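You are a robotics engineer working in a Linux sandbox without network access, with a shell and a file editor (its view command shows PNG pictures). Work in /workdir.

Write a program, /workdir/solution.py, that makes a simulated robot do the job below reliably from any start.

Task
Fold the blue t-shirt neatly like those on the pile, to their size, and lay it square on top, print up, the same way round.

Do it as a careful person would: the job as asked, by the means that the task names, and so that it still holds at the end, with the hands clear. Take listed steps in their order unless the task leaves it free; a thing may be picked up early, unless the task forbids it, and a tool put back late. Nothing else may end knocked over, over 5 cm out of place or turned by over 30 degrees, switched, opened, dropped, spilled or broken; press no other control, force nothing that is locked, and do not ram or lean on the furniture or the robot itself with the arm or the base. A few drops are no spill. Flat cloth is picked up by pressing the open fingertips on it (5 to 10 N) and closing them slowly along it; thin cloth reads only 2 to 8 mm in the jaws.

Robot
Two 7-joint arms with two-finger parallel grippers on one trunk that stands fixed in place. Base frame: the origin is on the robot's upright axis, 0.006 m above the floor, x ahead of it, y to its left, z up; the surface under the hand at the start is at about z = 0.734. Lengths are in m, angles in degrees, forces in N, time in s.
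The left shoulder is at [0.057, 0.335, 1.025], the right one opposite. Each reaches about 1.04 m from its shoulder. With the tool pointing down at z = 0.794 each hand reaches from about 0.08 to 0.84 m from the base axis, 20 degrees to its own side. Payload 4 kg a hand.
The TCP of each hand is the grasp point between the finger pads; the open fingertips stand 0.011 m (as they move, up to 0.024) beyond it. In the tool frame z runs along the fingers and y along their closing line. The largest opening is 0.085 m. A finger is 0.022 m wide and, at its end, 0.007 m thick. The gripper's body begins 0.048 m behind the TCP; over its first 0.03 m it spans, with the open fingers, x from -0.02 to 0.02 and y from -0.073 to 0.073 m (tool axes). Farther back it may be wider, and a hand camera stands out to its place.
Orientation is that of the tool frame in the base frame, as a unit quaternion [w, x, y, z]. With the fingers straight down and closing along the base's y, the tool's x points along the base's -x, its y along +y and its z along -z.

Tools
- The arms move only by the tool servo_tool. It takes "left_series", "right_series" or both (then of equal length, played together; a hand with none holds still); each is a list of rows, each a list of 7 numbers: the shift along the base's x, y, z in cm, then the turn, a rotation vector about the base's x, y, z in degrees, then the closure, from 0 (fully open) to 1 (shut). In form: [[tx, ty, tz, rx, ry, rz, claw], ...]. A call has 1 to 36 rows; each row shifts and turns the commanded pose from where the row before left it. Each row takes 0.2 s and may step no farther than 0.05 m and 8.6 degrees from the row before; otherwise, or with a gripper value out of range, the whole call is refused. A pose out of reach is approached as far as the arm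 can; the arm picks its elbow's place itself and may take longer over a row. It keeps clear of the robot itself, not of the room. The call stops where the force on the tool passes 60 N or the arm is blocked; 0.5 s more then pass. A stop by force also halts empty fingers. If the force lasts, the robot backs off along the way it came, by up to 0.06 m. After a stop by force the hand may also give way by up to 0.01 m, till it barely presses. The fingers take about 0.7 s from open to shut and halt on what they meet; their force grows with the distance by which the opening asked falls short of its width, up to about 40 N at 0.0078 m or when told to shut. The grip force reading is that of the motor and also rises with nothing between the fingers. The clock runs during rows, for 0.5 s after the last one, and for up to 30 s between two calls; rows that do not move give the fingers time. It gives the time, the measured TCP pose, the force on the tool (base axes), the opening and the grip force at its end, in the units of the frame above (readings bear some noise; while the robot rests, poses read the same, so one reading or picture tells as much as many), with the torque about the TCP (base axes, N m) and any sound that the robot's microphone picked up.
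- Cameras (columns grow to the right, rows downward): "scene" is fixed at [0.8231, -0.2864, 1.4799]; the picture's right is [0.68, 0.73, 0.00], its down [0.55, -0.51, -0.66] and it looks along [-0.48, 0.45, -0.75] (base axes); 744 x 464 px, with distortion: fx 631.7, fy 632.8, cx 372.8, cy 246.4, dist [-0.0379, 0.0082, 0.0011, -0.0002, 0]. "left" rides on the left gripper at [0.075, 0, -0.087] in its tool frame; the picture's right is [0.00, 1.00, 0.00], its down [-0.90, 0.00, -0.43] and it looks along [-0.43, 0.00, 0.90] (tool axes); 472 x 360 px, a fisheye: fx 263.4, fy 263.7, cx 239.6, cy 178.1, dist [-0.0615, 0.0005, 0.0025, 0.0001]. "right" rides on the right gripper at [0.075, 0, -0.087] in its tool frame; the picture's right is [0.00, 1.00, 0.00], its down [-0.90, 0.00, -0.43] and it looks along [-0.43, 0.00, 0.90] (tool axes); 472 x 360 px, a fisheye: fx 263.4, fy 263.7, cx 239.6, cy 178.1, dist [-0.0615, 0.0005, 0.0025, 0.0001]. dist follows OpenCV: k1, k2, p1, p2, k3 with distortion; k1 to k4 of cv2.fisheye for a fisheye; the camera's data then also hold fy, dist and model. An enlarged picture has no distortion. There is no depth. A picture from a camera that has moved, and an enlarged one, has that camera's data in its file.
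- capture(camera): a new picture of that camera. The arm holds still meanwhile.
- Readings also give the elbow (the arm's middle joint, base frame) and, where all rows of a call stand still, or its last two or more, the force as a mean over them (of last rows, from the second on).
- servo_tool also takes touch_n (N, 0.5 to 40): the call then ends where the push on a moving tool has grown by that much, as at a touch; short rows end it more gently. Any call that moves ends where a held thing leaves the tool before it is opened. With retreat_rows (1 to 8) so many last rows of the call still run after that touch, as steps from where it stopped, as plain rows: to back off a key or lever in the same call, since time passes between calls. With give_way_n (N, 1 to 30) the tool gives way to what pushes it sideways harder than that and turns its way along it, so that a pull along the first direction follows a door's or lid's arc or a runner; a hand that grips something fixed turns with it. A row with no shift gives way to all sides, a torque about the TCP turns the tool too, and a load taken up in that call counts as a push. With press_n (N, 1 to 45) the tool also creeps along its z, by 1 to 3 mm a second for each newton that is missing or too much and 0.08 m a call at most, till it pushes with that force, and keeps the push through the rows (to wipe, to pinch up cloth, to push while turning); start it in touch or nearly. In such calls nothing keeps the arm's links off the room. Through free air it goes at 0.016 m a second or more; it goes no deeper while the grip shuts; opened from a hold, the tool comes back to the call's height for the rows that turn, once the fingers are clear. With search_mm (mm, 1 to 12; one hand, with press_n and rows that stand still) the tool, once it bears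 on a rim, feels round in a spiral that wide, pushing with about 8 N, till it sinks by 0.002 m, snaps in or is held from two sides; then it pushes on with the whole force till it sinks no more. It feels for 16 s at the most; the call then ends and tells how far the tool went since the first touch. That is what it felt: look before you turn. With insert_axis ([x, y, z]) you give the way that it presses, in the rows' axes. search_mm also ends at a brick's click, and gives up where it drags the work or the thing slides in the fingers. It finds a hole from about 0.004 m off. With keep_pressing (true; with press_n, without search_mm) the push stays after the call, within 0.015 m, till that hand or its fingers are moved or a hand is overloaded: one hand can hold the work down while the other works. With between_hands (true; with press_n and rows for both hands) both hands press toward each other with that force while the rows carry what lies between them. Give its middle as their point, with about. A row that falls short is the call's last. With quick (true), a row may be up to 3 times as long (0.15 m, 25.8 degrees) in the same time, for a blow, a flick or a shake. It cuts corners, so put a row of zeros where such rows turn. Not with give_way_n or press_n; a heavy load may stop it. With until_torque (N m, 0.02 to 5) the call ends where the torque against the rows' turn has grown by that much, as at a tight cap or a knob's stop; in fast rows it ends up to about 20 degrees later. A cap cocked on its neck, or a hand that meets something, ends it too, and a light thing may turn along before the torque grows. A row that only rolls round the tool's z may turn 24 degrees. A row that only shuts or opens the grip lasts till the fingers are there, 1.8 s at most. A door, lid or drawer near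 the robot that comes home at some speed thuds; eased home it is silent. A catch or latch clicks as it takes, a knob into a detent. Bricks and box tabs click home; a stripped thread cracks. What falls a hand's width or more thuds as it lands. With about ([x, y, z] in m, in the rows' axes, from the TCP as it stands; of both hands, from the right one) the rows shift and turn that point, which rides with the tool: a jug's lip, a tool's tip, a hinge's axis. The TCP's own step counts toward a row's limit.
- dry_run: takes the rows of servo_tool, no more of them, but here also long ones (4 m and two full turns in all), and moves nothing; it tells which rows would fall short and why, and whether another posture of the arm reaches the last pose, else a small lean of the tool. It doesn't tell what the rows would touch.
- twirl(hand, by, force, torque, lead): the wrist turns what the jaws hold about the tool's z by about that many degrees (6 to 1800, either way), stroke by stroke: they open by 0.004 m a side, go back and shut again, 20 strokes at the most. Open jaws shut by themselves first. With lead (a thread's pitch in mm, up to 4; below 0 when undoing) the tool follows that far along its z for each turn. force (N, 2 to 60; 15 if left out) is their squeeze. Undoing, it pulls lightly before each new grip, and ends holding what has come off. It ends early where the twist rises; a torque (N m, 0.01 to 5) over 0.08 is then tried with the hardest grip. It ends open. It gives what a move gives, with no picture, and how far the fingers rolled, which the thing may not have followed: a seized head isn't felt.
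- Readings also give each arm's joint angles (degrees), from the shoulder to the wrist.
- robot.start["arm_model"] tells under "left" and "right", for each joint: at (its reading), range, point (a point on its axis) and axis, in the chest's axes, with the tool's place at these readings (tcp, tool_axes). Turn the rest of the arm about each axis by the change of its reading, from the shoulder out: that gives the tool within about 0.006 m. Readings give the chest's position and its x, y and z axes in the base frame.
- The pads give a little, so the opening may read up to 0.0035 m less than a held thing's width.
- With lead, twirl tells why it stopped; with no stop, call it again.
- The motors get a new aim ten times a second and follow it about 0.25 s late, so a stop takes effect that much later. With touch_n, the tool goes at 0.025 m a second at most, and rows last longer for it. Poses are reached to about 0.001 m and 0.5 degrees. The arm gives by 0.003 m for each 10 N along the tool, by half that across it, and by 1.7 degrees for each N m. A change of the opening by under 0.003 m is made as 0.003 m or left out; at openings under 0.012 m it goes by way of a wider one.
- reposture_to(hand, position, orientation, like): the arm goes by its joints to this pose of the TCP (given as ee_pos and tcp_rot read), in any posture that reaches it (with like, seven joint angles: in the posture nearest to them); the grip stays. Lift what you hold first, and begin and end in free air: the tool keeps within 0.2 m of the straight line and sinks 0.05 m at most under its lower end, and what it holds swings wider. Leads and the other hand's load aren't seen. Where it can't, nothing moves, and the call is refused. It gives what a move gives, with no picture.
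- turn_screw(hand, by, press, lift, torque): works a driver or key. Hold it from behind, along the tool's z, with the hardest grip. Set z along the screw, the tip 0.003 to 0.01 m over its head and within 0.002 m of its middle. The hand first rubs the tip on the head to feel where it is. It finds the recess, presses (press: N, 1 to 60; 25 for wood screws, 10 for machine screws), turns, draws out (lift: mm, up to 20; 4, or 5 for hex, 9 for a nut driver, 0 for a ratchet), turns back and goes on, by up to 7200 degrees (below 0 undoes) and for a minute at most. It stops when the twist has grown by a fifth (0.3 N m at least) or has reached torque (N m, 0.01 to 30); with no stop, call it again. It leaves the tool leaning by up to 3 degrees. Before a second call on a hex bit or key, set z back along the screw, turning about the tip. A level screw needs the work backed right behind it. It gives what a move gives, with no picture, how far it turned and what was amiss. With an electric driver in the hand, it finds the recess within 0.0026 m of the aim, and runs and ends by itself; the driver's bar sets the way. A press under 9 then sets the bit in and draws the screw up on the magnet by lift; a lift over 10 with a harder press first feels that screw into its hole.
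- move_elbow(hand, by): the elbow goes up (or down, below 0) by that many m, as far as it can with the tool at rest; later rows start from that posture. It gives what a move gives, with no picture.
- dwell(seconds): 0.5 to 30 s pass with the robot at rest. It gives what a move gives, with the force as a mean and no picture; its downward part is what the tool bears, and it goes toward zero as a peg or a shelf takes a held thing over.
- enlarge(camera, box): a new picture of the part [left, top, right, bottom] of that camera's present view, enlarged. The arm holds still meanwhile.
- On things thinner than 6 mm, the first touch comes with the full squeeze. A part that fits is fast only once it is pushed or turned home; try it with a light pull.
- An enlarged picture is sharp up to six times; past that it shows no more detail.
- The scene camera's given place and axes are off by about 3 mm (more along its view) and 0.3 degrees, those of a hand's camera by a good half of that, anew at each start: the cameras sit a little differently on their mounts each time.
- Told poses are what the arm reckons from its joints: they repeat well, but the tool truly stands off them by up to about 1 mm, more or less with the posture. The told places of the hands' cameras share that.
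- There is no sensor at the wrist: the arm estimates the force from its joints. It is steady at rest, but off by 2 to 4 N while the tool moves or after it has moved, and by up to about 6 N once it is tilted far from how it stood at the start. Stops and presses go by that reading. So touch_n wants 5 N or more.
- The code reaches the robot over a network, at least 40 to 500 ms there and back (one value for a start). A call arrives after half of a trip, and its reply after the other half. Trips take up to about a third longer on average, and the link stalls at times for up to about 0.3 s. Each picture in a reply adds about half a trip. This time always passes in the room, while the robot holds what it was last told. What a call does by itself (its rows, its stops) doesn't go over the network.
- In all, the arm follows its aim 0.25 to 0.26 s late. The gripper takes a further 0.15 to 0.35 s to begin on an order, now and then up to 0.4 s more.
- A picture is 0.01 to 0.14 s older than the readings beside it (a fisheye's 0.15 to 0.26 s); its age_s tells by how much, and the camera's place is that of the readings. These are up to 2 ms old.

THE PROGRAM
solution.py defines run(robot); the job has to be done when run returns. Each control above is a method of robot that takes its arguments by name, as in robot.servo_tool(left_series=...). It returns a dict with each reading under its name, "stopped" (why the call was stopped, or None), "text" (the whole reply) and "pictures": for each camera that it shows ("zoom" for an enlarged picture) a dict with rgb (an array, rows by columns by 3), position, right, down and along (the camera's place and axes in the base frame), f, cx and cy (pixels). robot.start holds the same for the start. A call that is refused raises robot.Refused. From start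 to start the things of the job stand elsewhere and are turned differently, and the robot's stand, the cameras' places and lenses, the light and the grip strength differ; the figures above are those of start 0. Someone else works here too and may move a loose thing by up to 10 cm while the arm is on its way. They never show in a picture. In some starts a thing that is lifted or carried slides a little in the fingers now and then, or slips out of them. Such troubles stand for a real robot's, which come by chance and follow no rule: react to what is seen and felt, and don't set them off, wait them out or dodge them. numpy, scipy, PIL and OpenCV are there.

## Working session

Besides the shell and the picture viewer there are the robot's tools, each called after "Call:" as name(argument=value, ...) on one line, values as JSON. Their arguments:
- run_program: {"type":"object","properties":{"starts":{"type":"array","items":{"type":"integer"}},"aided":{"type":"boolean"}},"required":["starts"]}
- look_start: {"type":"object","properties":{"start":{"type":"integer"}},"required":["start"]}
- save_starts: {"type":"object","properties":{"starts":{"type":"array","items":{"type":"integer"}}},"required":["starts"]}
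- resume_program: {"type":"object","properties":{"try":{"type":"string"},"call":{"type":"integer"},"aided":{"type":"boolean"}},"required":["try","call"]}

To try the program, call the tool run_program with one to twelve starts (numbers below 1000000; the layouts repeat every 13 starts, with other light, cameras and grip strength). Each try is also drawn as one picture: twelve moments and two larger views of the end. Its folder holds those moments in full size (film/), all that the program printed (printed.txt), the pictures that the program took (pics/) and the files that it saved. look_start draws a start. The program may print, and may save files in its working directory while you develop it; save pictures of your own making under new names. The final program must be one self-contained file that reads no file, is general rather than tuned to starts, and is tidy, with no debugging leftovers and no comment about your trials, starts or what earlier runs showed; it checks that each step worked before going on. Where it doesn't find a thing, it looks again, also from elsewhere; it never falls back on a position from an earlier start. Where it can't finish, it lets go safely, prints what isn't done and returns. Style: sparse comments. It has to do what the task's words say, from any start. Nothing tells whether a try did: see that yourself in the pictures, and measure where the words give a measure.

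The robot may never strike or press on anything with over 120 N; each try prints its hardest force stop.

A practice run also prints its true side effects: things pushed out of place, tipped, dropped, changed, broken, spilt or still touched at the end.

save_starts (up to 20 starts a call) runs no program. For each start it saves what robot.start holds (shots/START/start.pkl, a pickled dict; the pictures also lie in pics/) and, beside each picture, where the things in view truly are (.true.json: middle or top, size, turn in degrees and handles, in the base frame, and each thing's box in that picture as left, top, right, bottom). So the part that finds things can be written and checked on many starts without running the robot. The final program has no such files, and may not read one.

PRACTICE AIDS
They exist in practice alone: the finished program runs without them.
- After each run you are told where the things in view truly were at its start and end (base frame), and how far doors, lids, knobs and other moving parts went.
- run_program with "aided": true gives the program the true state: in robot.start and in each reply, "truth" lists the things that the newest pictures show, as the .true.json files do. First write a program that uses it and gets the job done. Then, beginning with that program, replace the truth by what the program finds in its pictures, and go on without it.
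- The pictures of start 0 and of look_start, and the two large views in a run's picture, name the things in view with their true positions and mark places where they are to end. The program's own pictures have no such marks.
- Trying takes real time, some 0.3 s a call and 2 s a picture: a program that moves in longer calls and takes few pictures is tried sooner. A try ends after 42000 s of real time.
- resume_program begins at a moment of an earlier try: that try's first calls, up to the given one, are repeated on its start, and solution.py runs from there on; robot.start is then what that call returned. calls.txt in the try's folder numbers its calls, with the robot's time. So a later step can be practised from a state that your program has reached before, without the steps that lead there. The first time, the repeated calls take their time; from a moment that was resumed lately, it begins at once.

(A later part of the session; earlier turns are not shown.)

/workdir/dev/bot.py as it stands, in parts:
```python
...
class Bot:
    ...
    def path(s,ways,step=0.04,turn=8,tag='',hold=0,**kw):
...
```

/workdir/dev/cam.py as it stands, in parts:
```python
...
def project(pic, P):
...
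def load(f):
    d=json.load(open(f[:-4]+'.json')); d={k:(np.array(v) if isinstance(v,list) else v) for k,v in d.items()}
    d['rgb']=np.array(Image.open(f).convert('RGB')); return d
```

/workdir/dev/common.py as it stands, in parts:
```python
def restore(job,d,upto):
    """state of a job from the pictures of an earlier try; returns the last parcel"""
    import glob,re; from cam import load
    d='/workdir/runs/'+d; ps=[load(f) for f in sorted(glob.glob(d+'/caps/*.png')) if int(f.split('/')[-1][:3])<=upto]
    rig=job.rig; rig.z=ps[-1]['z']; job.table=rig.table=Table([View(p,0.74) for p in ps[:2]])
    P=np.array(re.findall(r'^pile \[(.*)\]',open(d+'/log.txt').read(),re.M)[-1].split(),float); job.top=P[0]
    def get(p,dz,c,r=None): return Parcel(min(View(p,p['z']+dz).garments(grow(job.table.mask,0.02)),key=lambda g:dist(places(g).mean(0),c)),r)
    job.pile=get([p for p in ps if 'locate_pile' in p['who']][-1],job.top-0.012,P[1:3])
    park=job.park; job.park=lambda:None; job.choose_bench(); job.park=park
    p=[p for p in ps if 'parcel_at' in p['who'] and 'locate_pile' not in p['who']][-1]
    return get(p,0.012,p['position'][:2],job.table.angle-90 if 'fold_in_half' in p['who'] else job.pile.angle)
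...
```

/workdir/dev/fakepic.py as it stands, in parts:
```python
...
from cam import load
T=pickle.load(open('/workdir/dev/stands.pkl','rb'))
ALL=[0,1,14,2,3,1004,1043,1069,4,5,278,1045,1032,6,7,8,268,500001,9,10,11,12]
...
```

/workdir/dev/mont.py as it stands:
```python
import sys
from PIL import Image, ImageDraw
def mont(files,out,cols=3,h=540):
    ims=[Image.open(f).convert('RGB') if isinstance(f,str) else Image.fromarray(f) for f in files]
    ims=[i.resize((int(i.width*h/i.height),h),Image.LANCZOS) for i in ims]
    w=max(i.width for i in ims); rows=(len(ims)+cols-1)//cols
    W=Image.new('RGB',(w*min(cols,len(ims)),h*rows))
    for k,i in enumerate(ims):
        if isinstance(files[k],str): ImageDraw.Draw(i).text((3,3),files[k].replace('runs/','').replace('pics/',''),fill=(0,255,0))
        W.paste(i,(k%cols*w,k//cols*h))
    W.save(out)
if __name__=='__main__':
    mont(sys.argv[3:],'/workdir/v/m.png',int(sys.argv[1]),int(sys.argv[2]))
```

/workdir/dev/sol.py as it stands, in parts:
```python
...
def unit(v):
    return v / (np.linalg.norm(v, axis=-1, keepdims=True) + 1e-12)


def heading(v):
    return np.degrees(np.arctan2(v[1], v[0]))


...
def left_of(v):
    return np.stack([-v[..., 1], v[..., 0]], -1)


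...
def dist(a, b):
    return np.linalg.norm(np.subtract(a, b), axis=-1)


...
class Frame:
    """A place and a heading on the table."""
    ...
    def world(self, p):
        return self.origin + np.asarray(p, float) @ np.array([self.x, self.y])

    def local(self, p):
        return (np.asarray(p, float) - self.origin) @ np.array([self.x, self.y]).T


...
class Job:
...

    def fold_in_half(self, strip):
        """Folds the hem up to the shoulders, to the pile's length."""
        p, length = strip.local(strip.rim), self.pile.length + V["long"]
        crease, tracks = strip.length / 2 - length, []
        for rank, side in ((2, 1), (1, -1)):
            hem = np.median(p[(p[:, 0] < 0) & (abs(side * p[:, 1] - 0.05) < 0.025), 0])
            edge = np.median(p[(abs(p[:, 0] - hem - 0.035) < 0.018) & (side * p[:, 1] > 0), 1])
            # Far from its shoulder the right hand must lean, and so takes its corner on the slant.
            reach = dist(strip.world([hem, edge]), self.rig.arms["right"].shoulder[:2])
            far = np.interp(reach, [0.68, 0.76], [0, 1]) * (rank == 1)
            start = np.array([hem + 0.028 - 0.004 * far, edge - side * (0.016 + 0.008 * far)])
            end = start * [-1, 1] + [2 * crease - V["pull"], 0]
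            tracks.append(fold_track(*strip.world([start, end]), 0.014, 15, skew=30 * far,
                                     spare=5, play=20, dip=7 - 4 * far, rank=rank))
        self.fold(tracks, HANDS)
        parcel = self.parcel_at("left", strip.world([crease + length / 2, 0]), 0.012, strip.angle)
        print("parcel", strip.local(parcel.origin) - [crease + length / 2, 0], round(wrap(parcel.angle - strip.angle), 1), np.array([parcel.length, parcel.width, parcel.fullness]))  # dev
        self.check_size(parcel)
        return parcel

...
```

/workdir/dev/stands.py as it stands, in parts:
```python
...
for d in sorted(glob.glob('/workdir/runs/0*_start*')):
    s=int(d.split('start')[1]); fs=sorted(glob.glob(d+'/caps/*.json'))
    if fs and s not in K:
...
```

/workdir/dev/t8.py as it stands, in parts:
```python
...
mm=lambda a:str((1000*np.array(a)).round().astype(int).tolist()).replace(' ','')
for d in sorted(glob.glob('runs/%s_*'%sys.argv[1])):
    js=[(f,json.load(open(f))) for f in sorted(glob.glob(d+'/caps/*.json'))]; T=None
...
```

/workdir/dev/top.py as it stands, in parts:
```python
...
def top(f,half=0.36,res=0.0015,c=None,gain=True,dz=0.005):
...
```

View /workdir/v/m.png

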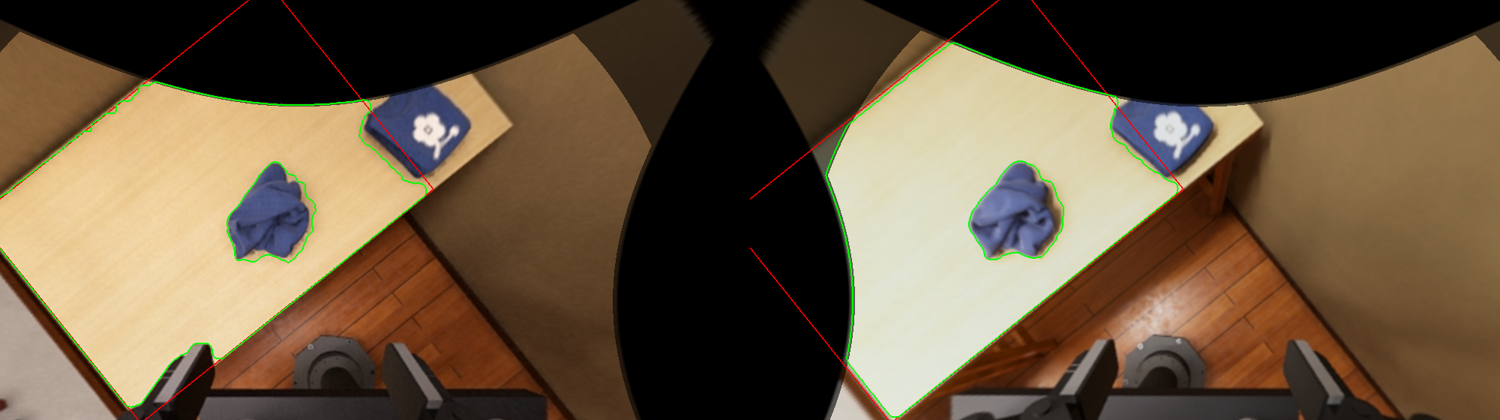

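```bash
cd /workdir && cat > dev/t11.py <<'E'
# true sizes before and after the turn-over
import sys,glob,json,re; sys.path.insert(0,'/workdir/dev')
import numpy as np
from sol import *
mm=lambda a:str((1000*np.array(a)).round().astype(int).tolist()).replace(' ','')
def size(t):
    C=np.array(t['corners'])[:,:2]; N=np.array(t['neck'][:2]); o=np.argsort(dist(C,N)); B=C[o[2:]]; Fr=C[o[:2]]
    x=left_of(unit(B[0]-B[1])); x*=np.sign(x@(N-B[0])); F=Frame(B.mean(0),heading(x))
    return f"N{mm(F.local(N))} front{mm(F.local(Fr)[:,0])} hem{mm(F.local(np.array(t['own_corners'])[:2,:2])[:,0])} w{mm([dist(*B),dist(*Fr)])}"
for run in sys.argv[1:]:
  for d in sorted(glob.glob('runs/%s_*'%run)):
    js=[json.load(open(f)) for f in sorted(glob.glob(d+'/caps/*.json'))]; L=re.findall(r'^parcel .*\[(\S+)',open(d+'/log.txt').read(),re.M); s=''
    for j in js:
        t=[t for t in json.loads(j['truth']) or [] if 'neck' in t]
        if not t: continue
        if 'fold_in_half' in j['who']: s=f'{d[5:]} cam {L.pop(0) if L else ""} '+size(t[0])
        elif s and ('inspect' in j['who'] or 'stack/parcel_at' in j['who'] or j['who'].startswith('look')): print(s,'->',size(t[0])); s=''
E
python3 dev/t11.py 017 018 020
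```

```text
017_start299 cam 0.242 N[422,-9] front[419,415] hem[5,4] w[170,170] -> N[223,7] front[217,219] hem[174,179] w[178,170]
017_start302 cam 0.229 N[422,-9] front[421,405] hem[10,6] w[164,188] -> N[205,1] front[206,184] hem[180,189] w[189,190]
017_start303 cam 0.234 N[427,14] front[424,414] hem[3,8] w[171,168] -> N[215,-2] front[219,196] hem[197,181] w[166,169]
017_start306 cam 0.229 N[430,-5] front[419,421] hem[4,10] w[181,178] -> N[202,5] front[191,192] hem[195,148] w[184,180]
017_start308 cam 0.227 N[428,-1] front[443,414] hem[5,4] w[178,155] -> N[213,16] front[226,203] hem[193,196] w[178,154]
017_start309 cam 0.239 N[427,-1] front[413,411] hem[9,23] w[155,192] -> N[218,3] front[202,204] hem[184,165] w[186,189]
017_start310 cam 0.229 N[421,-15] front[414,408] hem[1,3] w[181,185] -> N[207,-4] front[204,194] hem[187,181] w[180,182]
017_start311 cam 0.231 N[427,4] front[418,416] hem[3,13] w[160,193] -> N[207,-11] front[203,189] hem[198,164] w[181,192]
017_start317 cam 0.236 N[427,-11] front[419,414] hem[7,3] w[175,187] -> N[215,3] front[206,199] hem[181,183] w[186,187]
017_start335 cam 0.239 N[428,4] front[421,417] hem[11,8] w[170,185] -> N[213,-14] front[213,192] hem[191,159] w[172,186]
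018_start338 cam 0.233 N[210,15] front[203,200] hem[179,181] w[179,177] -> N[196,2] front[195,199] hem[183,185] w[177,172]
018_start341 cam 0.238 N[219,-12] front[211,200] hem[190,180] w[186,190] -> N[208,15] front[195,198] hem[193,176] w[188,186]
018_start342 cam 0.238 N[216,5] front[208,206] hem[185,183] w[176,180] -> N[201,-2] front[194,197] hem[183,170] w[179,166]
018_start344 cam 0.237 N[214,-22] front[197,207] hem[183,181] w[187,187] -> N[199,27] front[192,190] hem[179,176] w[189,184]
018_start345 cam 0.233 N[216,14] front[206,206] hem[185,190] w[176,184] -> N[206,-9] front[198,187] hem[186,193] w[178,179]
018_start346 cam 0.233 N[212,-20] front[206,206] hem[181,188] w[176,177] -> N[197,26] front[193,197] hem[180,191] w[177,182]
018_start347 cam 0.234 N[210,-14] front[209,196] hem[167,178] w[175,178] -> N[205,-3] front[188,216] hem[78,170] w[110,153]
018_start349 cam 0.236 N[210,-12] front[199,202] hem[186,181] w[192,187] -> N[188,11] front[196,192] hem[189,179] w[195,179]
018_start350 cam 0.239 N[219,1] front[212,213] hem[189,187] w[187,176] -> N[199,1] front[199,198] hem[184,169] w[188,153]
018_start361 cam 0.233 N[211,-1] front[203,206] hem[186,183] w[186,176] -> N[191,7] front[199,192] hem[193,183] w[189,165]
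020_start352 cam 0.236 N[214,-19] front[197,201] hem[191,191] w[188,196] -> N[198,23] front[201,195] hem[199,194] w[188,192]
020_start353 cam 0.236 N[214,-6] front[204,203] hem[182,173] w[193,189] -> N[199,2] front[198,180] hem[187,167] w[197,183]
020_start357 cam 0.234 N[215,-2] front[206,200] hem[183,185] w[185,189] -> N[193,19] front[195,188] hem[176,179] w[186,187]
020_start360 cam 0.234 N[214,8] front[205,207] hem[192,192] w[187,177] -> N[192,-2] front[198,187] hem[182,184] w[188,189]
020_start363 cam 0.235 N[216,0] front[207,212] hem[190,196] w[187,178] -> N[200,-2] front[196,205] hem[193,190] w[189,184]
020_start374 cam 0.231 N[208,-2] front[204,196] hem[189,188] w[178,176] -> N[160,-21] front[169,211] hem[194,161] w[174,156]
020_start387 cam 0.235 N[212,9] front[199,196] hem[178,188] w[177,193] -> N[180,-25] front[204,161] hem[176,160] w[181,174]
020_start400 cam 0.226 N[203,-14] front[184,197] hem[202,194] w[189,187] -> N[169,12] front[205,199] hem[199,189] w[189,176]
020_start413 cam 0.233 N[209,-1] front[201,196] hem[194,182] w[186,181] -> N[185,21] front[195,200] hem[190,181] w[194,169]
020_start426 cam 0.233 N[219,-9] front[208,204] hem[190,185] w[199,197] -> N[191,19] front[190,184] hem[181,174] w[195,182]
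020_start439 cam 0.23 N[213,-6] front[202,202] hem[195,188] w[187,186] -> N[167,-9] front[208,160] hem[181,165] w[186,154]
```

```bash
cd /workdir && sed -n '/def fold_in_half/,/def attempt/p' runs/017_start299/solution.py | grep -v '# dev' | head -75; grep -n '^V = ' runs/01[678]_start*/solution.py | cut -d: -f3- | sort | uniq -c; sed -n '/^def experiment/,/^def run/p' runs/017_start299/solution.py; sed -n '/def close_on/,/def pinch/p;/def release/,/^$/p' runs/017_start299/solution.py | grep -v '# dev'; for d in runs/017_*; do echo $d $(head -1 $d/log.txt) $(grep -h '^stack' $d/log.txt); done
```

```text
    def fold_in_half(self, shirt):
        p = shirt.local(outline(self.find(height=0.008)))
        hem, neck = np.median(p[(abs(p[:, 1]) < 0.06) & (p[:, 0] < 0.1), 0]), p[:, 0].max()
        edges = lambda a, b: np.array([np.median(p[(p[:, 0] > a) & (p[:, 0] < b) & (s * p[:, 1] > 0), 1]) for s in (1, -1)])
        low, high = edges(0.015, 0.05), edges(0.33, 0.38)
        crease = neck - self.pile.length - V["long"]
        tracks = []
        for rank, side, edge in zip((2, 1), (1, -1), low):
            # Far from its shoulder the right hand must lean, and so takes its corner on the slant.
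            far = np.interp(dist(shirt.world([hem, edge]), self.rig.arms["right"].shoulder[:2]), [0.68, 0.76], [0, 1]) * (rank == 1)
            start = np.array([hem + BITE - 0.004 * far, edge - side * (0.016 + 0.008 * far)])
            end = start * [-1, 1] + [2 * crease - V["pull"], high.mean() - low.mean()]
            tracks.append(fold_track(*shirt.world([start, end]), 0.014, V["htilt"], skew=V["hskew"] * far, spare=5, play=20, dip=7 - 4 * far, rank=rank))
        self.work(tracks, HANDS)
        return Frame(shirt.world([(neck + crease) / 2, high.mean()]), shirt.angle)

    def carry_tracks(self, parcel, goal):
        """Both shoulders with the hem on them: up, round, down before the goal and on over it."""
        front = parcel.length / 2 - 0.016 - V["cbite"]
        hang, swing = front + parcel.length / 2, wrap(goal.angle - parcel.angle + 180)
        up = [np.r_[parcel.world([front - x * hang, 0]), z * hang] for x, z in ((0, 0), (0.05, 0.35), (0.3, 0.8), (0.45, 1.5))]
        down = [np.r_[goal.world([(1 - x) * hang - self.pile.length / 2 - 0.018, 0]), self.top + V["land"] + z * hang]
                for x, z in ((V["far"], 1.25), (V["far"], 0.82), (0.75, 0.68), (0.35, 0.42), (0.08, 0.17), (0, 0))]
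        middle = np.vstack([up, np.linspace(up[-1], down[0], 4)[1:-1], down])
        turn = swing * np.r_[np.zeros(len(up)), 1 / 3, 2 / 3, np.ones(len(down))]
        tilt = -V["ctilt"] * np.r_[np.zeros(len(middle) - 4), 0.3, 0.6, 0.85, 1][:, None] * goal.x
        aside = np.c_[(parcel.width / 2 - V["inset"]) * towards(parcel.angle + 90 + turn).T, 0 * turn]
        return [Track(middle + side * aside, parcel.angle + V['skew'] * side, 5, turn, tilt, 12, True, V["cdip"], np.r_[V["wipe"] * goal.x, 0.002], rank) for side, rank in ((-1, 1), (1, 2))]

    def slide(self, parcel, side, shift):
        """Pull the folded shirt across the pile by the middle of one side."""
        out = unit(parcel.world(side) - parcel.origin)
        start = parcel.world(side) - 0.03 * out
        points = np.c_[[start, start, start + shift], self.top + np.array([0, 0.008, 0.008])]
        cost, steps = self.rig.plan([Track(points, heading(out), 8, play=12, edge=True, dip=V['sdip'], away=np.r_[0.05 * out, 0.008])], ["right"])
        self.rig.pinch(steps, 0.35, 0.006)
        self.rig.follow(steps, speed=0.08)
        self.rig.release(steps)

    def stack(self, parcel):
        rig = self.rig
        self.step_aside("left")
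        self.locate_pile()
        self.park()
        pile = self.pile
        for short in (0, 0.04, 0.08, 0.12, 0.16):
            goal = Frame(pile.world([0, short]), pile.angle)
            cost, steps = rig.plan(self.carry_tracks(parcel, goal), HANDS)
            if cost < 280:
                break
        rig.pinch(steps, 1 - (V["cbite"] + 0.022) / 0.085, 0.005)
        rig.follow(steps, 3, 9, 0.18)
        rig.follow(steps, 9, speed=0.15)
        rig.release(steps, 0.68)
        self.park()
        self.step_aside("left")
        if short:
            self.slide(goal, [0, -parcel.width / 2], pile.origin - goal.origin)


def experiment(job,n,robot):
    k=n%13; fake='fake' in vars(robot)
    j=n%2; V.update(bite=0.026,closure=0.52,wipe=[0.057,0.068][j],cbite=[0.036,0.046][j],long=[0.004,0.010][j],cdip=[8,7][j],inset=0.021,htilt=15,hskew=30,force=[6,8][n//2%2],sdip=[12,16,20][n//13%3])
    print(V)
    job.survey(); print(job.rig.z,job.bench.origin); B=job.bench
    if fake:
        job.spread_by_ends(Shirt(fill(B.world([[-0.13,0.21],[0,0.15],[0,-0.1],[-0.03,-0.24],[-0.13,-0.1]]))))
        F=Frame(B.world([0.0,0.21]),B.angle-90); shirt=Shirt(fill(F.world(PATTERN)))
        job.spread_by_side(shirt); F=job.berth(shirt) or F
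        job.find=lambda height=0:fill(F.world(np.clip(PATTERN,[-1,-0.092],[1,0.092 if height else 1])))
    else: shirt=job.flatten()
    G=job.fold_in_half(job.fold_sides(shirt))
    job.step_aside('right'); v=job.rig.look('left',G.origin,0.012)
    P=job.parcel_near(v,G.origin,G.angle); print('parcel',G.local(P.origin),round(wrap(P.angle-G.angle),1),np.array([P.length,P.width,P.fullness]))
    if fake: Frame.__init__(P,G.origin,G.angle); P.length=0.225; P.width=0.185
     12 V = dict(force=6, long=0, htilt=15, hdip=7, pull=0.012, slack=-0.015, bite=0.024, closure=0.55, cbite=0.028, cdip=8, inset=0.02, far=1.15, ctilt=20, span=0, land=0.011, wipe=0.05, wclosure=0.8, fwipe=0, skew=0)  # dev
     12 V = dict(long=0.005, pull=0.012, land=0.017, wipe=0.065, ahead=0.008, pin=0.062, lift=0.08, sdip=12, sbite=0.035, free=0, far=1.15)  # dev
     12 V = dict(slack=-0.015, bite=0.024, closure=0.55, cbite=0.028, cdip=8, inset=0.02, far=1.15, ctilt=20, span=0, land=0.011, wipe=0.05, wclosure=0.8, fwipe=0, skew=0)  # dev
def experiment(job,n,robot):
    k=n%13; fake='fake' in vars(robot)
    j=n%2; V.update(bite=0.026,closure=0.52,wipe=[0.057,0.068][j],cbite=[0.036,0.046][j],long=[0.004,0.010][j],cdip=[8,7][j],inset=0.021,htilt=15,hskew=30,force=[6,8][n//2%2],sdip=[12,16,20][n//13%3])
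    print(V)
    job.survey(); print(job.rig.z,job.bench.origin); B=job.bench
    if fake:
        job.spread_by_ends(Shirt(fill(B.world([[-0.13,0.21],[0,0.15],[0,-0.1],[-0.03,-0.24],[-0.13,-0.1]]))))
        F=Frame(B.world([0.0,0.21]),B.angle-90); shirt=Shirt(fill(F.world(PATTERN)))
        job.spread_by_side(shirt); F=job.berth(shirt) or F
        job.find=lambda height=0:fill(F.world(np.clip(PATTERN,[-1,-0.092],[1,0.092 if height else 1])))
    else: shirt=job.flatten()
    G=job.fold_in_half(job.fold_sides(shirt))
    job.step_aside('right'); v=job.rig.look('left',G.origin,0.012)
    P=job.parcel_near(v,G.origin,G.angle); print('parcel',G.local(P.origin),round(wrap(P.angle-G.angle),1),np.array([P.length,P.width,P.fullness]))
    if fake: Frame.__init__(P,G.origin,G.angle); P.length=0.225; P.width=0.185
    job.stack(P)
    job.rig.look('right',job.pile.origin,job.top+0.012); job.park(); job.rig.view('left'); job.rig.view('scene')


def run(robot):
    def close_on(self, steps, closure, deeper, force):
        self.go([self.way(steps, 1, closure, rise, deeper) for rise in (0.04, 0.009, 0.002)])
        self.go([{h: self.aim[h] for h in steps}] * 4, press_n=force, insert_axis=[0, 0, -1])
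        level = self.way(steps, 1, closure)
        offsets = {h: min(self.aim[h][2] - level[h][2], 0.007) for h in steps}
        ways = []
        for i, shut in enumerate(np.r_[np.linspace(closure, 1, 5), 1]):
            ways.append(self.way(steps, 1, shut, 0, deeper))
            for hand, pose in ways[-1].items():
                pose[:3] += np.r_[0.0006 * (-1) ** i * towards(pose[3]), offsets[hand] - 0.001]
        self.go(ways)

    def seize(self, steps, closure, wanted):
        """A hand that has caught less cloth than wanted tries again, farther in."""
        self.close_on(steps, closure, 0, V["force"] if wanted > 0.003 else 6)
        for deeper in (0.004, 0.009):
            lacking = {h: steps[h] for h in steps if not self.grips(h, wanted)}
            if lacking:
                self.go([self.way(lacking, 1, 0.7, rise) for rise in (0.002, 0.003, 0.004, 0.005, 0.04)])
                self.close_on(lacking, closure - deeper / (2 * JAW), deeper, 9)
        self.check(steps)

    def pinch(self, steps, closure=HALF, wanted=0.0015):
    def release(self, steps, closure=0.65):
        self.go([self.way(steps, -3, closure, 0.0005 * i) for i in range(1, 5)] + [self.way(steps, -2, closure)], 0.12)
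        self.go([self.way(steps, -1, min(closure, 0.65))])

runs/017_start299 {'force': 8, 'long': 0.01, 'htilt': 15, 'hdip': 7, 'pull': 0.012, 'slack': -0.015, 'bite': 0.026, 'closure': 0.52, 'cbite': 0.046, 'cdip': 7, 'inset': 0.021, 'far': 1.15, 'ctilt': 20, 'span': 0, 'land': 0.011, 'wipe': 0.068, 'wclosure': 0.8, 'fwipe': 0, 'skew': 0, 'hskew': 30, 'sdip': 20} stack 0 20
runs/017_start302 {'force': 8, 'long': 0.004, 'htilt': 15, 'hdip': 7, 'pull': 0.012, 'slack': -0.015, 'bite': 0.026, 'closure': 0.52, 'cbite': 0.036, 'cdip': 8, 'inset': 0.021, 'far': 1.15, 'ctilt': 20, 'span': 0, 'land': 0.011, 'wipe': 0.057, 'wclosure': 0.8, 'fwipe': 0, 'skew': 0, 'hskew': 30, 'sdip': 20} stack 0 16
runs/017_start303 {'force': 8, 'long': 0.01, 'htilt': 15, 'hdip': 7, 'pull': 0.012, 'slack': -0.015, 'bite': 0.026, 'closure': 0.52, 'cbite': 0.046, 'cdip': 7, 'inset': 0.021, 'far': 1.15, 'ctilt': 20, 'span': 0, 'land': 0.011, 'wipe': 0.068, 'wclosure': 0.8, 'fwipe': 0, 'skew': 0, 'hskew': 30, 'sdip': 20} stack 0 24
runs/017_start306 {'force': 8, 'long': 0.004, 'htilt': 15, 'hdip': 7, 'pull': 0.012, 'slack': -0.015, 'bite': 0.026, 'closure': 0.52, 'cbite': 0.036, 'cdip': 8, 'inset': 0.021, 'far': 1.15, 'ctilt': 20, 'span': 0, 'land': 0.011, 'wipe': 0.057, 'wclosure': 0.8, 'fwipe': 0, 'skew': 0, 'hskew': 30, 'sdip': 20} stack 0 20
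runs/017_start307 {'force': 8, 'long': 0.01, 'htilt': 15, 'hdip': 7, 'pull': 0.012, 'slack': -0.015, 'bite': 0.026, 'closure': 0.52, 'cbite': 0.046, 'cdip': 7, 'inset': 0.021, 'far': 1.15, 'ctilt': 20, 'span': 0, 'land': 0.011, 'wipe': 0.068, 'wclosure': 0.8, 'fwipe': 0, 'skew': 0, 'hskew': 30, 'sdip': 20}
runs/017_start308 {'force': 6, 'long': 0.004, 'htilt': 15, 'hdip': 7, 'pull': 0.012, 'slack': -0.015, 'bite': 0.026, 'closure': 0.52, 'cbite': 0.036, 'cdip': 8, 'inset': 0.021, 'far': 1.15, 'ctilt': 20, 'span': 0, 'land': 0.011, 'wipe': 0.057, 'wclosure': 0.8, 'fwipe': 0, 'skew': 0, 'hskew': 30, 'sdip': 20} stack 0 16
runs/017_start309 {'force': 6, 'long': 0.01, 'htilt': 15, 'hdip': 7, 'pull': 0.012, 'slack': -0.015, 'bite': 0.026, 'closure': 0.52, 'cbite': 0.046, 'cdip': 7, 'inset': 0.021, 'far': 1.15, 'ctilt': 20, 'span': 0, 'land': 0.011, 'wipe': 0.068, 'wclosure': 0.8, 'fwipe': 0, 'skew': 0, 'hskew': 30, 'sdip': 20} stack 0.12 205
runs/017_start310 {'force': 8, 'long': 0.004, 'htilt': 15, 'hdip': 7, 'pull': 0.012, 'slack': -0.015, 'bite': 0.026, 'closure': 0.52, 'cbite': 0.036, 'cdip': 8, 'inset': 0.021, 'far': 1.15, 'ctilt': 20, 'span': 0, 'land': 0.011, 'wipe': 0.057, 'wclosure': 0.8, 'fwipe': 0, 'skew': 0, 'hskew': 30, 'sdip': 20} stack 0 64
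runs/017_start311 {'force': 8, 'long': 0.01, 'htilt': 15, 'hdip': 7, 'pull': 0.012, 'slack': -0.015, 'bite': 0.026, 'closure': 0.52, 'cbite': 0.046, 'cdip': 7, 'inset': 0.021, 'far': 1.15, 'ctilt': 20, 'span': 0, 'land': 0.011, 'wipe': 0.068, 'wclosure': 0.8, 'fwipe': 0, 'skew': 0, 'hskew': 30, 'sdip': 20} stack 0 34
runs/017_start317 {'force': 6, 'long': 0.01, 'htilt': 15, 'hdip': 7, 'pull': 0.012, 'slack': -0.015, 'bite': 0.026, 'closure': 0.52, 'cbite': 0.046, 'cdip': 7, 'inset': 0.021, 'far': 1.15, 'ctilt': 20, 'span': 0, 'land': 0.011, 'wipe': 0.068, 'wclosure': 0.8, 'fwipe': 0, 'skew': 0, 'hskew': 30, 'sdip': 12} stack 0 28
runs/017_start322 {'force': 8, 'long': 0.004, 'htilt': 15, 'hdip': 7, 'pull': 0.012, 'slack': -0.015, 'bite': 0.026, 'closure': 0.52, 'cbite': 0.036, 'cdip': 8, 'inset': 0.021, 'far': 1.15, 'ctilt': 20, 'span': 0, 'land': 0.011, 'wipe': 0.057, 'wclosure': 0.8, 'fwipe': 0, 'skew': 0, 'hskew': 30, 'sdip': 12}
runs/017_start335 {'force': 8, 'long': 0.01, 'htilt': 15, 'hdip': 7, 'pull': 0.012, 'slack': -0.015, 'bite': 0.026, 'closure': 0.52, 'cbite': 0.046, 'cdip': 7, 'inset': 0.021, 'far': 1.15, 'ctilt': 20, 'span': 0, 'land': 0.011, 'wipe': 0.068, 'wclosure': 0.8, 'fwipe': 0, 'skew': 0, 'hskew': 30, 'sdip': 16} stack 0.12 200
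```

```bash
cd /workdir && sed -i 's/return f"N{mm(F.local(N))}/return f"mid{mm(F.local(t["centre"][:2])[0])} N-mid {mm(F.local(N)[0]-F.local(t["centre"][:2])[0])} z{mm(B[:,0]*0+np.array(t["corners"])[o[2:],2]-t["centre"][2])} N{mm(F.local(N))}/' dev/t11.py && python3 dev/t11.py 017 018 020 | sed 's/ front[^-]*->/ ->/; s/ w\[.*//' | head -25; python3 - <<'E'
import sys,glob,json,re; sys.path.insert(0,'dev')
import numpy as np, cv2
from top import top; from mont import mont
from sol import Frame
ims=[]
for d in ['017_start299','017_start303','017_start317','017_start311','020_start352','020_start353','020_start357','020_start360']:
    d='runs/'+d; fs=sorted(glob.glob(d+'/caps/*.png')); js=[json.load(open(f[:-4]+'.json')) for f in fs]
    T=None
    for j in js: T=next((t for t in json.loads(j['truth']) or [] if 'yaw' in t),T)
    f,j=[(f,j) for f,j in zip(fs,js) if 'inspect' in j['who'] or (j['who'].startswith('look') and '017' in d)][-1]
    c=np.array(T['centre'][:2]); h=400
    im=top(f,0.15,0.3/h,dz=0.052,c=c); t=[t for t in json.loads(j['truth']) if 'neck' in t][0]
    px=lambda q:tuple(((c+0.15-q[:2])[::-1]/(0.3/h)).astype(int).tolist())
    cv2.polylines(im,[np.array([px(q) for q in Frame(c,T['yaw']+90).world(np.array([[1,1],[-1,1],[-1,-1],[1,-1]])*[0.1145,0.0945])])],True,(255,0,0))
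    for q in t['corners']+[t['centre']]: cv2.circle(im,px(np.array(q)),3,(255,255,0),-1)
    ims.append(im)
mont(ims,'v/m.png',4,400)
E
```

```text
017_start299 cam 0.242 mid226 N-mid 196 z[6,5] N[422,-9] -> mid98 N-mid 125 z[-7,-2] N[223,7] front[217,219] hem[174,179]
017_start302 cam 0.229 mid228 N-mid 194 z[7,-5] N[422,-9] -> mid91 N-mid 114 z[7,18] N[205,1] front[206,184] hem[180,189]
017_start303 cam 0.234 mid228 N-mid 199 z[3,2] N[427,14] -> mid95 N-mid 120 z[4,3] N[215,-2] front[219,196] hem[197,181]
017_start306 cam 0.229 mid230 N-mid 200 z[6,-3] N[430,-5] -> mid84 N-mid 117 z[1,-1] N[202,5] front[191,192] hem[195,148]
017_start308 cam 0.227 mid228 N-mid 200 z[-2,-5] N[428,-1] -> mid98 N-mid 115 z[-3,0] N[213,16] front[226,203] hem[193,196]
017_start309 cam 0.239 mid229 N-mid 197 z[6,-6] N[427,-1] -> mid95 N-mid 123 z[12,-1] N[218,3] front[202,204] hem[184,165]
017_start310 cam 0.229 mid226 N-mid 195 z[0,-5] N[421,-15] -> mid92 N-mid 115 z[-9,6] N[207,-4] front[204,194] hem[187,181]
017_start311 cam 0.231 mid231 N-mid 196 z[-3,6] N[427,4] -> mid94 N-mid 113 z[18,6] N[207,-11] front[203,189] hem[198,164]
017_start317 cam 0.236 mid229 N-mid 198 z[-3,-3] N[427,-11] -> mid94 N-mid 121 z[7,1] N[215,3] front[206,199] hem[181,183]
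017_start335 cam 0.239 mid231 N-mid 197 z[6,-1] N[428,4] -> mid93 N-mid 120 z[0,6] N[213,-14] front[213,192] hem[191,159]
018_start338 cam 0.233 mid92 N-mid 118 z[-1,1] N[210,15] -> mid92 N-mid 104 z[1,8] N[196,2] front[195,199] hem[183,185]
018_start341 cam 0.238 mid97 N-mid 122 z[0,-3] N[219,-12] -> mid95 N-mid 113 z[2,3] N[208,15] front[195,198] hem[193,176]
018_start342 cam 0.238 mid96 N-mid 120 z[4,8] N[216,5] -> mid90 N-mid 112 z[-5,-3] N[201,-2] front[194,197] hem[183,170]
018_start344 cam 0.237 mid93 N-mid 121 z[-1,-5] N[214,-22] -> mid90 N-mid 109 z[-2,5] N[199,27] front[192,190] hem[179,176]
018_start345 cam 0.233 mid97 N-mid 119 z[7,-5] N[216,14] -> mid95 N-mid 111 z[-6,-9] N[206,-9] front[198,187] hem[186,193]
018_start346 cam 0.233 mid94 N-mid 119 z[10,1] N[212,-20] -> mid91 N-mid 106 z[6,-5] N[197,26] front[193,197] hem[180,191]
018_start347 cam 0.234 mid89 N-mid 121 z[2,-2] N[210,-14] -> mid88 N-mid 117 z[7,11] N[205,-3] front[188,216] hem[78,170]
018_start349 cam 0.236 mid92 N-mid 118 z[10,-2] N[210,-12] -> mid89 N-mid 100 z[0,-7] N[188,11] front[196,192] hem[189,179]
018_start350 cam 0.239 mid98 N-mid 121 z[-4,0] N[219,1] -> mid91 N-mid 108 z[-3,6] N[199,1] front[199,198] hem[184,169]
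018_start361 cam 0.233 mid91 N-mid 120 z[-7,11] N[211,-1] -> mid92 N-mid 99 z[-5,-3] N[191,7] front[199,192] hem[193,183]
020_start352 cam 0.236 mid95 N-mid 119 z[13,13] N[214,-19] -> mid94 N-mid 104 z[-3,5] N[198,23] front[201,195] hem[199,194]
020_start353 cam 0.236 mid93 N-mid 120 z[3,15] N[214,-6] -> mid90 N-mid 109 z[2,3] N[199,2] front[198,180] hem[187,167]
020_start357 cam 0.234 mid95 N-mid 120 z[7,7] N[215,-2] -> mid88 N-mid 105 z[5,3] N[193,19] front[195,188] hem[176,179]
020_start360 cam 0.234 mid96 N-mid 118 z[1,2] N[214,8] -> mid87 N-mid 105 z[9,1] N[192,-2] front[198,187] hem[182,184]
020_start363 cam 0.235 mid100 N-mid 117 z[-5,0] N[216,0] -> mid94 N-mid 105 z[4,-4] N[200,-2] front[196,205] hem[193,190]
```

View /workdir/v/m.png

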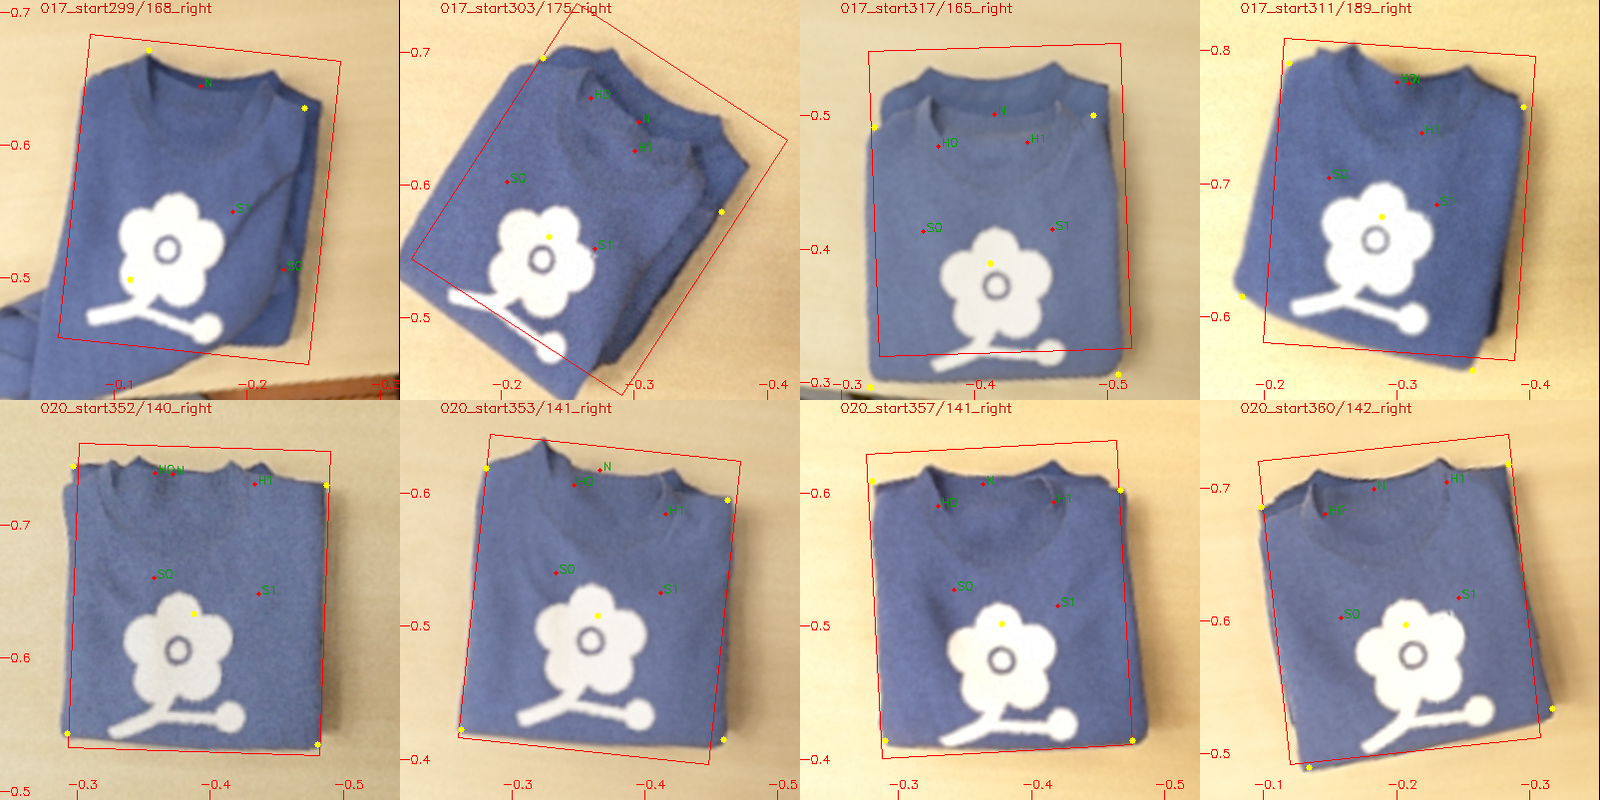

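```bash
cd /workdir && for d in runs/017_start3{02,03,06,08,10,11,17} runs/020_start3{52,53,57,60,63}; do echo $d; grep -E 'stack/(turn_over/)?(follow|release) ' $d/log.txt | sed -n '2,3p' | sed -E 's/#[0-9]+ [a-z_\/]*\/([a-z]+) t=[0-9.]+ real=[0-9]+/\1/; s/ q[-0-9,]+//g; s/ e-.*//'; python3 - $d <<'E'
import sys,glob,json,numpy as np
Ts=[]
for f in sorted(glob.glob(sys.argv[1]+'/caps/*.json')):
    T=[t for t in json.loads(json.load(open(f))['truth']) or [] if 'yaw' in t]
    if T: Ts.append([(t['centre'],t['yaw']) for t in T])
print('   ',Ts[0],'->',Ts[-1] if Ts[-1]!=Ts[0] else 'same')
E
done
```

```text
runs/017_start302
follow L[ 0.579 -0.208  0.812] F[-2 -2  4] w4.3 g27 R[ 0.643 -0.345  0.81 ] F[-2  0  6] w6.5 g16
release L[ 0.63  -0.187  0.813] F[ 0 -1  0] w27.5 g0 R[ 0.693 -0.325  0.812] F[0 1 1] w27.5 g0
    [([0.563, -0.295, 0.765], -69.0), ([0.57, -0.291, 0.744], -71.0)] -> [([0.564, -0.295, 0.765], -70.0), ([0.57, -0.291, 0.744], -71.0)]
runs/017_start303
follow L[ 0.639 -0.219  0.814] F[-2  0  6] w5.9 g20 R[ 0.593 -0.348  0.813] F[-3  1  8] w5.9 g25
release L[ 0.696 -0.244  0.817] F[-3 -1 -3] w27.3 g0 R[ 0.653 -0.378  0.813] F[ 0  1 -1] w26.8 g0
    [([0.579, -0.268, 0.767], -117.0), ([0.588, -0.265, 0.746], -119.0)] -> [([0.589, -0.274, 0.767], -123.0), ([0.589, -0.265, 0.746], -119.0)]
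runs/017_start306
follow L[ 0.676 -0.206  0.825] F[-1  0  8] w5.0 g32 R[ 0.629 -0.353  0.82 ] F[-1 -2  0] w3.3 g33
release L[ 0.724 -0.227  0.827] F[ 2 -1  2] w26.7 g0 R[ 0.68  -0.376  0.824] F[ 0 -1 -1] w27.1 g0
    [([0.611, -0.261, 0.776], -114.0), ([0.621, -0.258, 0.755], -117.0)] -> same
runs/017_start308
follow L[ 0.644 -0.12   0.821] F[-2  0  2] w4.0 g27 R[ 0.671 -0.268  0.818] F[-2 -2  8] w5.9 g27
release L[ 0.699 -0.112  0.822] F[ 1  1 -2] w27.2 g0 R[ 0.724 -0.262  0.816] F[ 1 -1  2] w27.2 g0
    [([0.616, -0.202, 0.774], -84.0), ([0.625, -0.198, 0.753], -86.0)] -> [([0.623, -0.202, 0.774], -87.0), ([0.626, -0.198, 0.753], -86.0)]
runs/017_start310
follow L[ 0.569 -0.359  0.808] F[-1  0  2] w3.0 g35 R[ 0.634 -0.506  0.806] F[-1  2  5] w5.9 g25
release L[ 0.619 -0.342  0.815] F[ 0  0 -3] w26.6 g0 R[ 0.686 -0.488  0.808] F[0 2 3] w26.6 g0
    [([0.56, -0.452, 0.762], -71.0), ([0.568, -0.447, 0.741], -73.0)] -> same
runs/017_start311
follow L[ 0.718 -0.227  0.814] F[-1  0  4] w6.4 g17 R[ 0.724 -0.377  0.814] F[-2  0  5] w6.8 g18
release L[ 0.782 -0.229  0.819] F[-1  0  0] w27.6 g0 R[ 0.788 -0.381  0.814] F[-2  0  0] w27.6 g0
    [([0.688, -0.302, 0.768], -94.0), ([0.698, -0.304, 0.747], -97.0)] -> same
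runs/017_start317
follow L[ 0.45  -0.343  0.823] F[0 0 5] w5.6 g25 R[ 0.473 -0.491  0.818] F[-3  1  8] w5.6 g39
release L[ 0.516 -0.338  0.826] F[-1  2  0] w27.7 g0 R[ 0.541 -0.487  0.821] F[0 0 0] w27.7 g0
    [([0.418, -0.421, 0.776], -87.0), ([0.431, -0.411, 0.755], -90.0)] -> [([0.437, -0.419, 0.776], -88.0), ([0.431, -0.411, 0.755], -90.0)]
runs/020_start352
follow L[ 0.675 -0.311  0.823] F[-3  2  2] w7.2 g27 R[ 0.697 -0.471  0.824] F[0 0 2] w6.4 g22
release L[ 0.738 -0.309  0.832] F[-3  1  1] w27.2 g0 R[ 0.758 -0.47   0.824] F[ 1 -1  0] w27.6 g0
    [([0.644, -0.392, 0.774], -92.0), ([0.654, -0.389, 0.753], -95.0)] -> same
runs/020_start353
follow L[ 0.562 -0.293  0.829] F[2 0 0] w7.3 g29 R[ 0.569 -0.451  0.826] F[1 0 0] w4.6 g43
release L[ 0.624 -0.297  0.834] F[ 1  0 -2] w27.3 g0 R[ 0.633 -0.455  0.83 ] F[ 0  0 -1] w27.3 g0
    [([0.52, -0.366, 0.777], -96.0), ([0.53, -0.364, 0.755], -99.0)] -> same
runs/020_start357
follow L[ 0.554 -0.297  0.824] F[-1 -2  2] w6.4 g17 R[ 0.585 -0.453  0.822] F[-1  0  3] w5.9 g21
release L[ 0.614 -0.29   0.83 ] F[ 0  0 -2] w27.3 g0 R[ 0.648 -0.446  0.825] F[ 0  0 -2] w27.3 g0
    [([0.52, -0.376, 0.772], -87.0), ([0.532, -0.367, 0.751], -90.0)] -> same
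runs/020_start360
follow L[ 0.65  -0.122  0.811] F[-2 -1  5] w4.1 g42 R[ 0.683 -0.27   0.811] F[-1  0  2] w6.8 g35
release L[ 0.71  -0.11   0.812] F[ 0 -3  0] w27.2 g0 R[ 0.742 -0.261  0.81 ] F[-2 -1 -1] w26.9 g0
    [([0.616, -0.202, 0.762], -84.0), ([0.625, -0.198, 0.741], -86.0)] -> same
runs/020_start363
follow L[ 0.722 -0.229  0.83 ] F[-1  0  4] w7.2 g32 R[ 0.736 -0.381  0.829] F[ 0 -1  5] w6.7 g19
release L[ 0.783 -0.229  0.837] F[ 0 -2 -1] w27.3 g0 R[ 0.795 -0.382  0.83 ] F[-1  0 -1] w26.7 g0
    [([0.688, -0.301, 0.78], -94.0), ([0.698, -0.304, 0.759], -97.0)] -> same
```

```bash
cd /workdir && ls runs/020_start357/film runs/020_start357/caps | tail -32 | tr '\n' ' '; python3 - <<'E'
import glob,json,sys; sys.path.insert(0,'dev')
from PIL import Image
import numpy as np
from cam import *
from mont import mont
ims=[]
for s in ['020_start352','020_start353','020_start357','020_start360','020_start363']:
    fs=sorted(glob.glob(f'runs/{s}/caps/*.png'))
    for f in fs[-2:]:
        p=load(f); t=[t for t in json.loads(load(fs[-2])['truth']) if 'neck' in t][0]
        u,v=project(p,t['centre']); r=110 if 'scene' in f else 95
        im=np.array(Image.open(f).crop((int(u-r),int(v-r),int(u+r),int(v+r))).resize((330,330),Image.BICUBIC))
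        ims.append((255*(im/255.)**0.6).astype(np.uint8))
mont(ims[::2]+ims[1::2],'v/m.png',5,330)
E
```

```text
069_left.json 069_left.png 081_left.json 081_left.png 090_left.json 090_left.png 101_left.json 101_left.png 118_left.json 118_left.png 122_right.json 122_right.png 141_right.json 141_right.png 146_right.json 146_right.png 147_scene.json 147_scene.png  runs/020_start357/film: 00_0s.png 01_32s.png 02_55s.png 03_80s.png 04_99s.png 05_125s.png 06_153s.png 07_192s.png 08_232s.png 09_295s.png 10_348s.png 11_395s.png 
```

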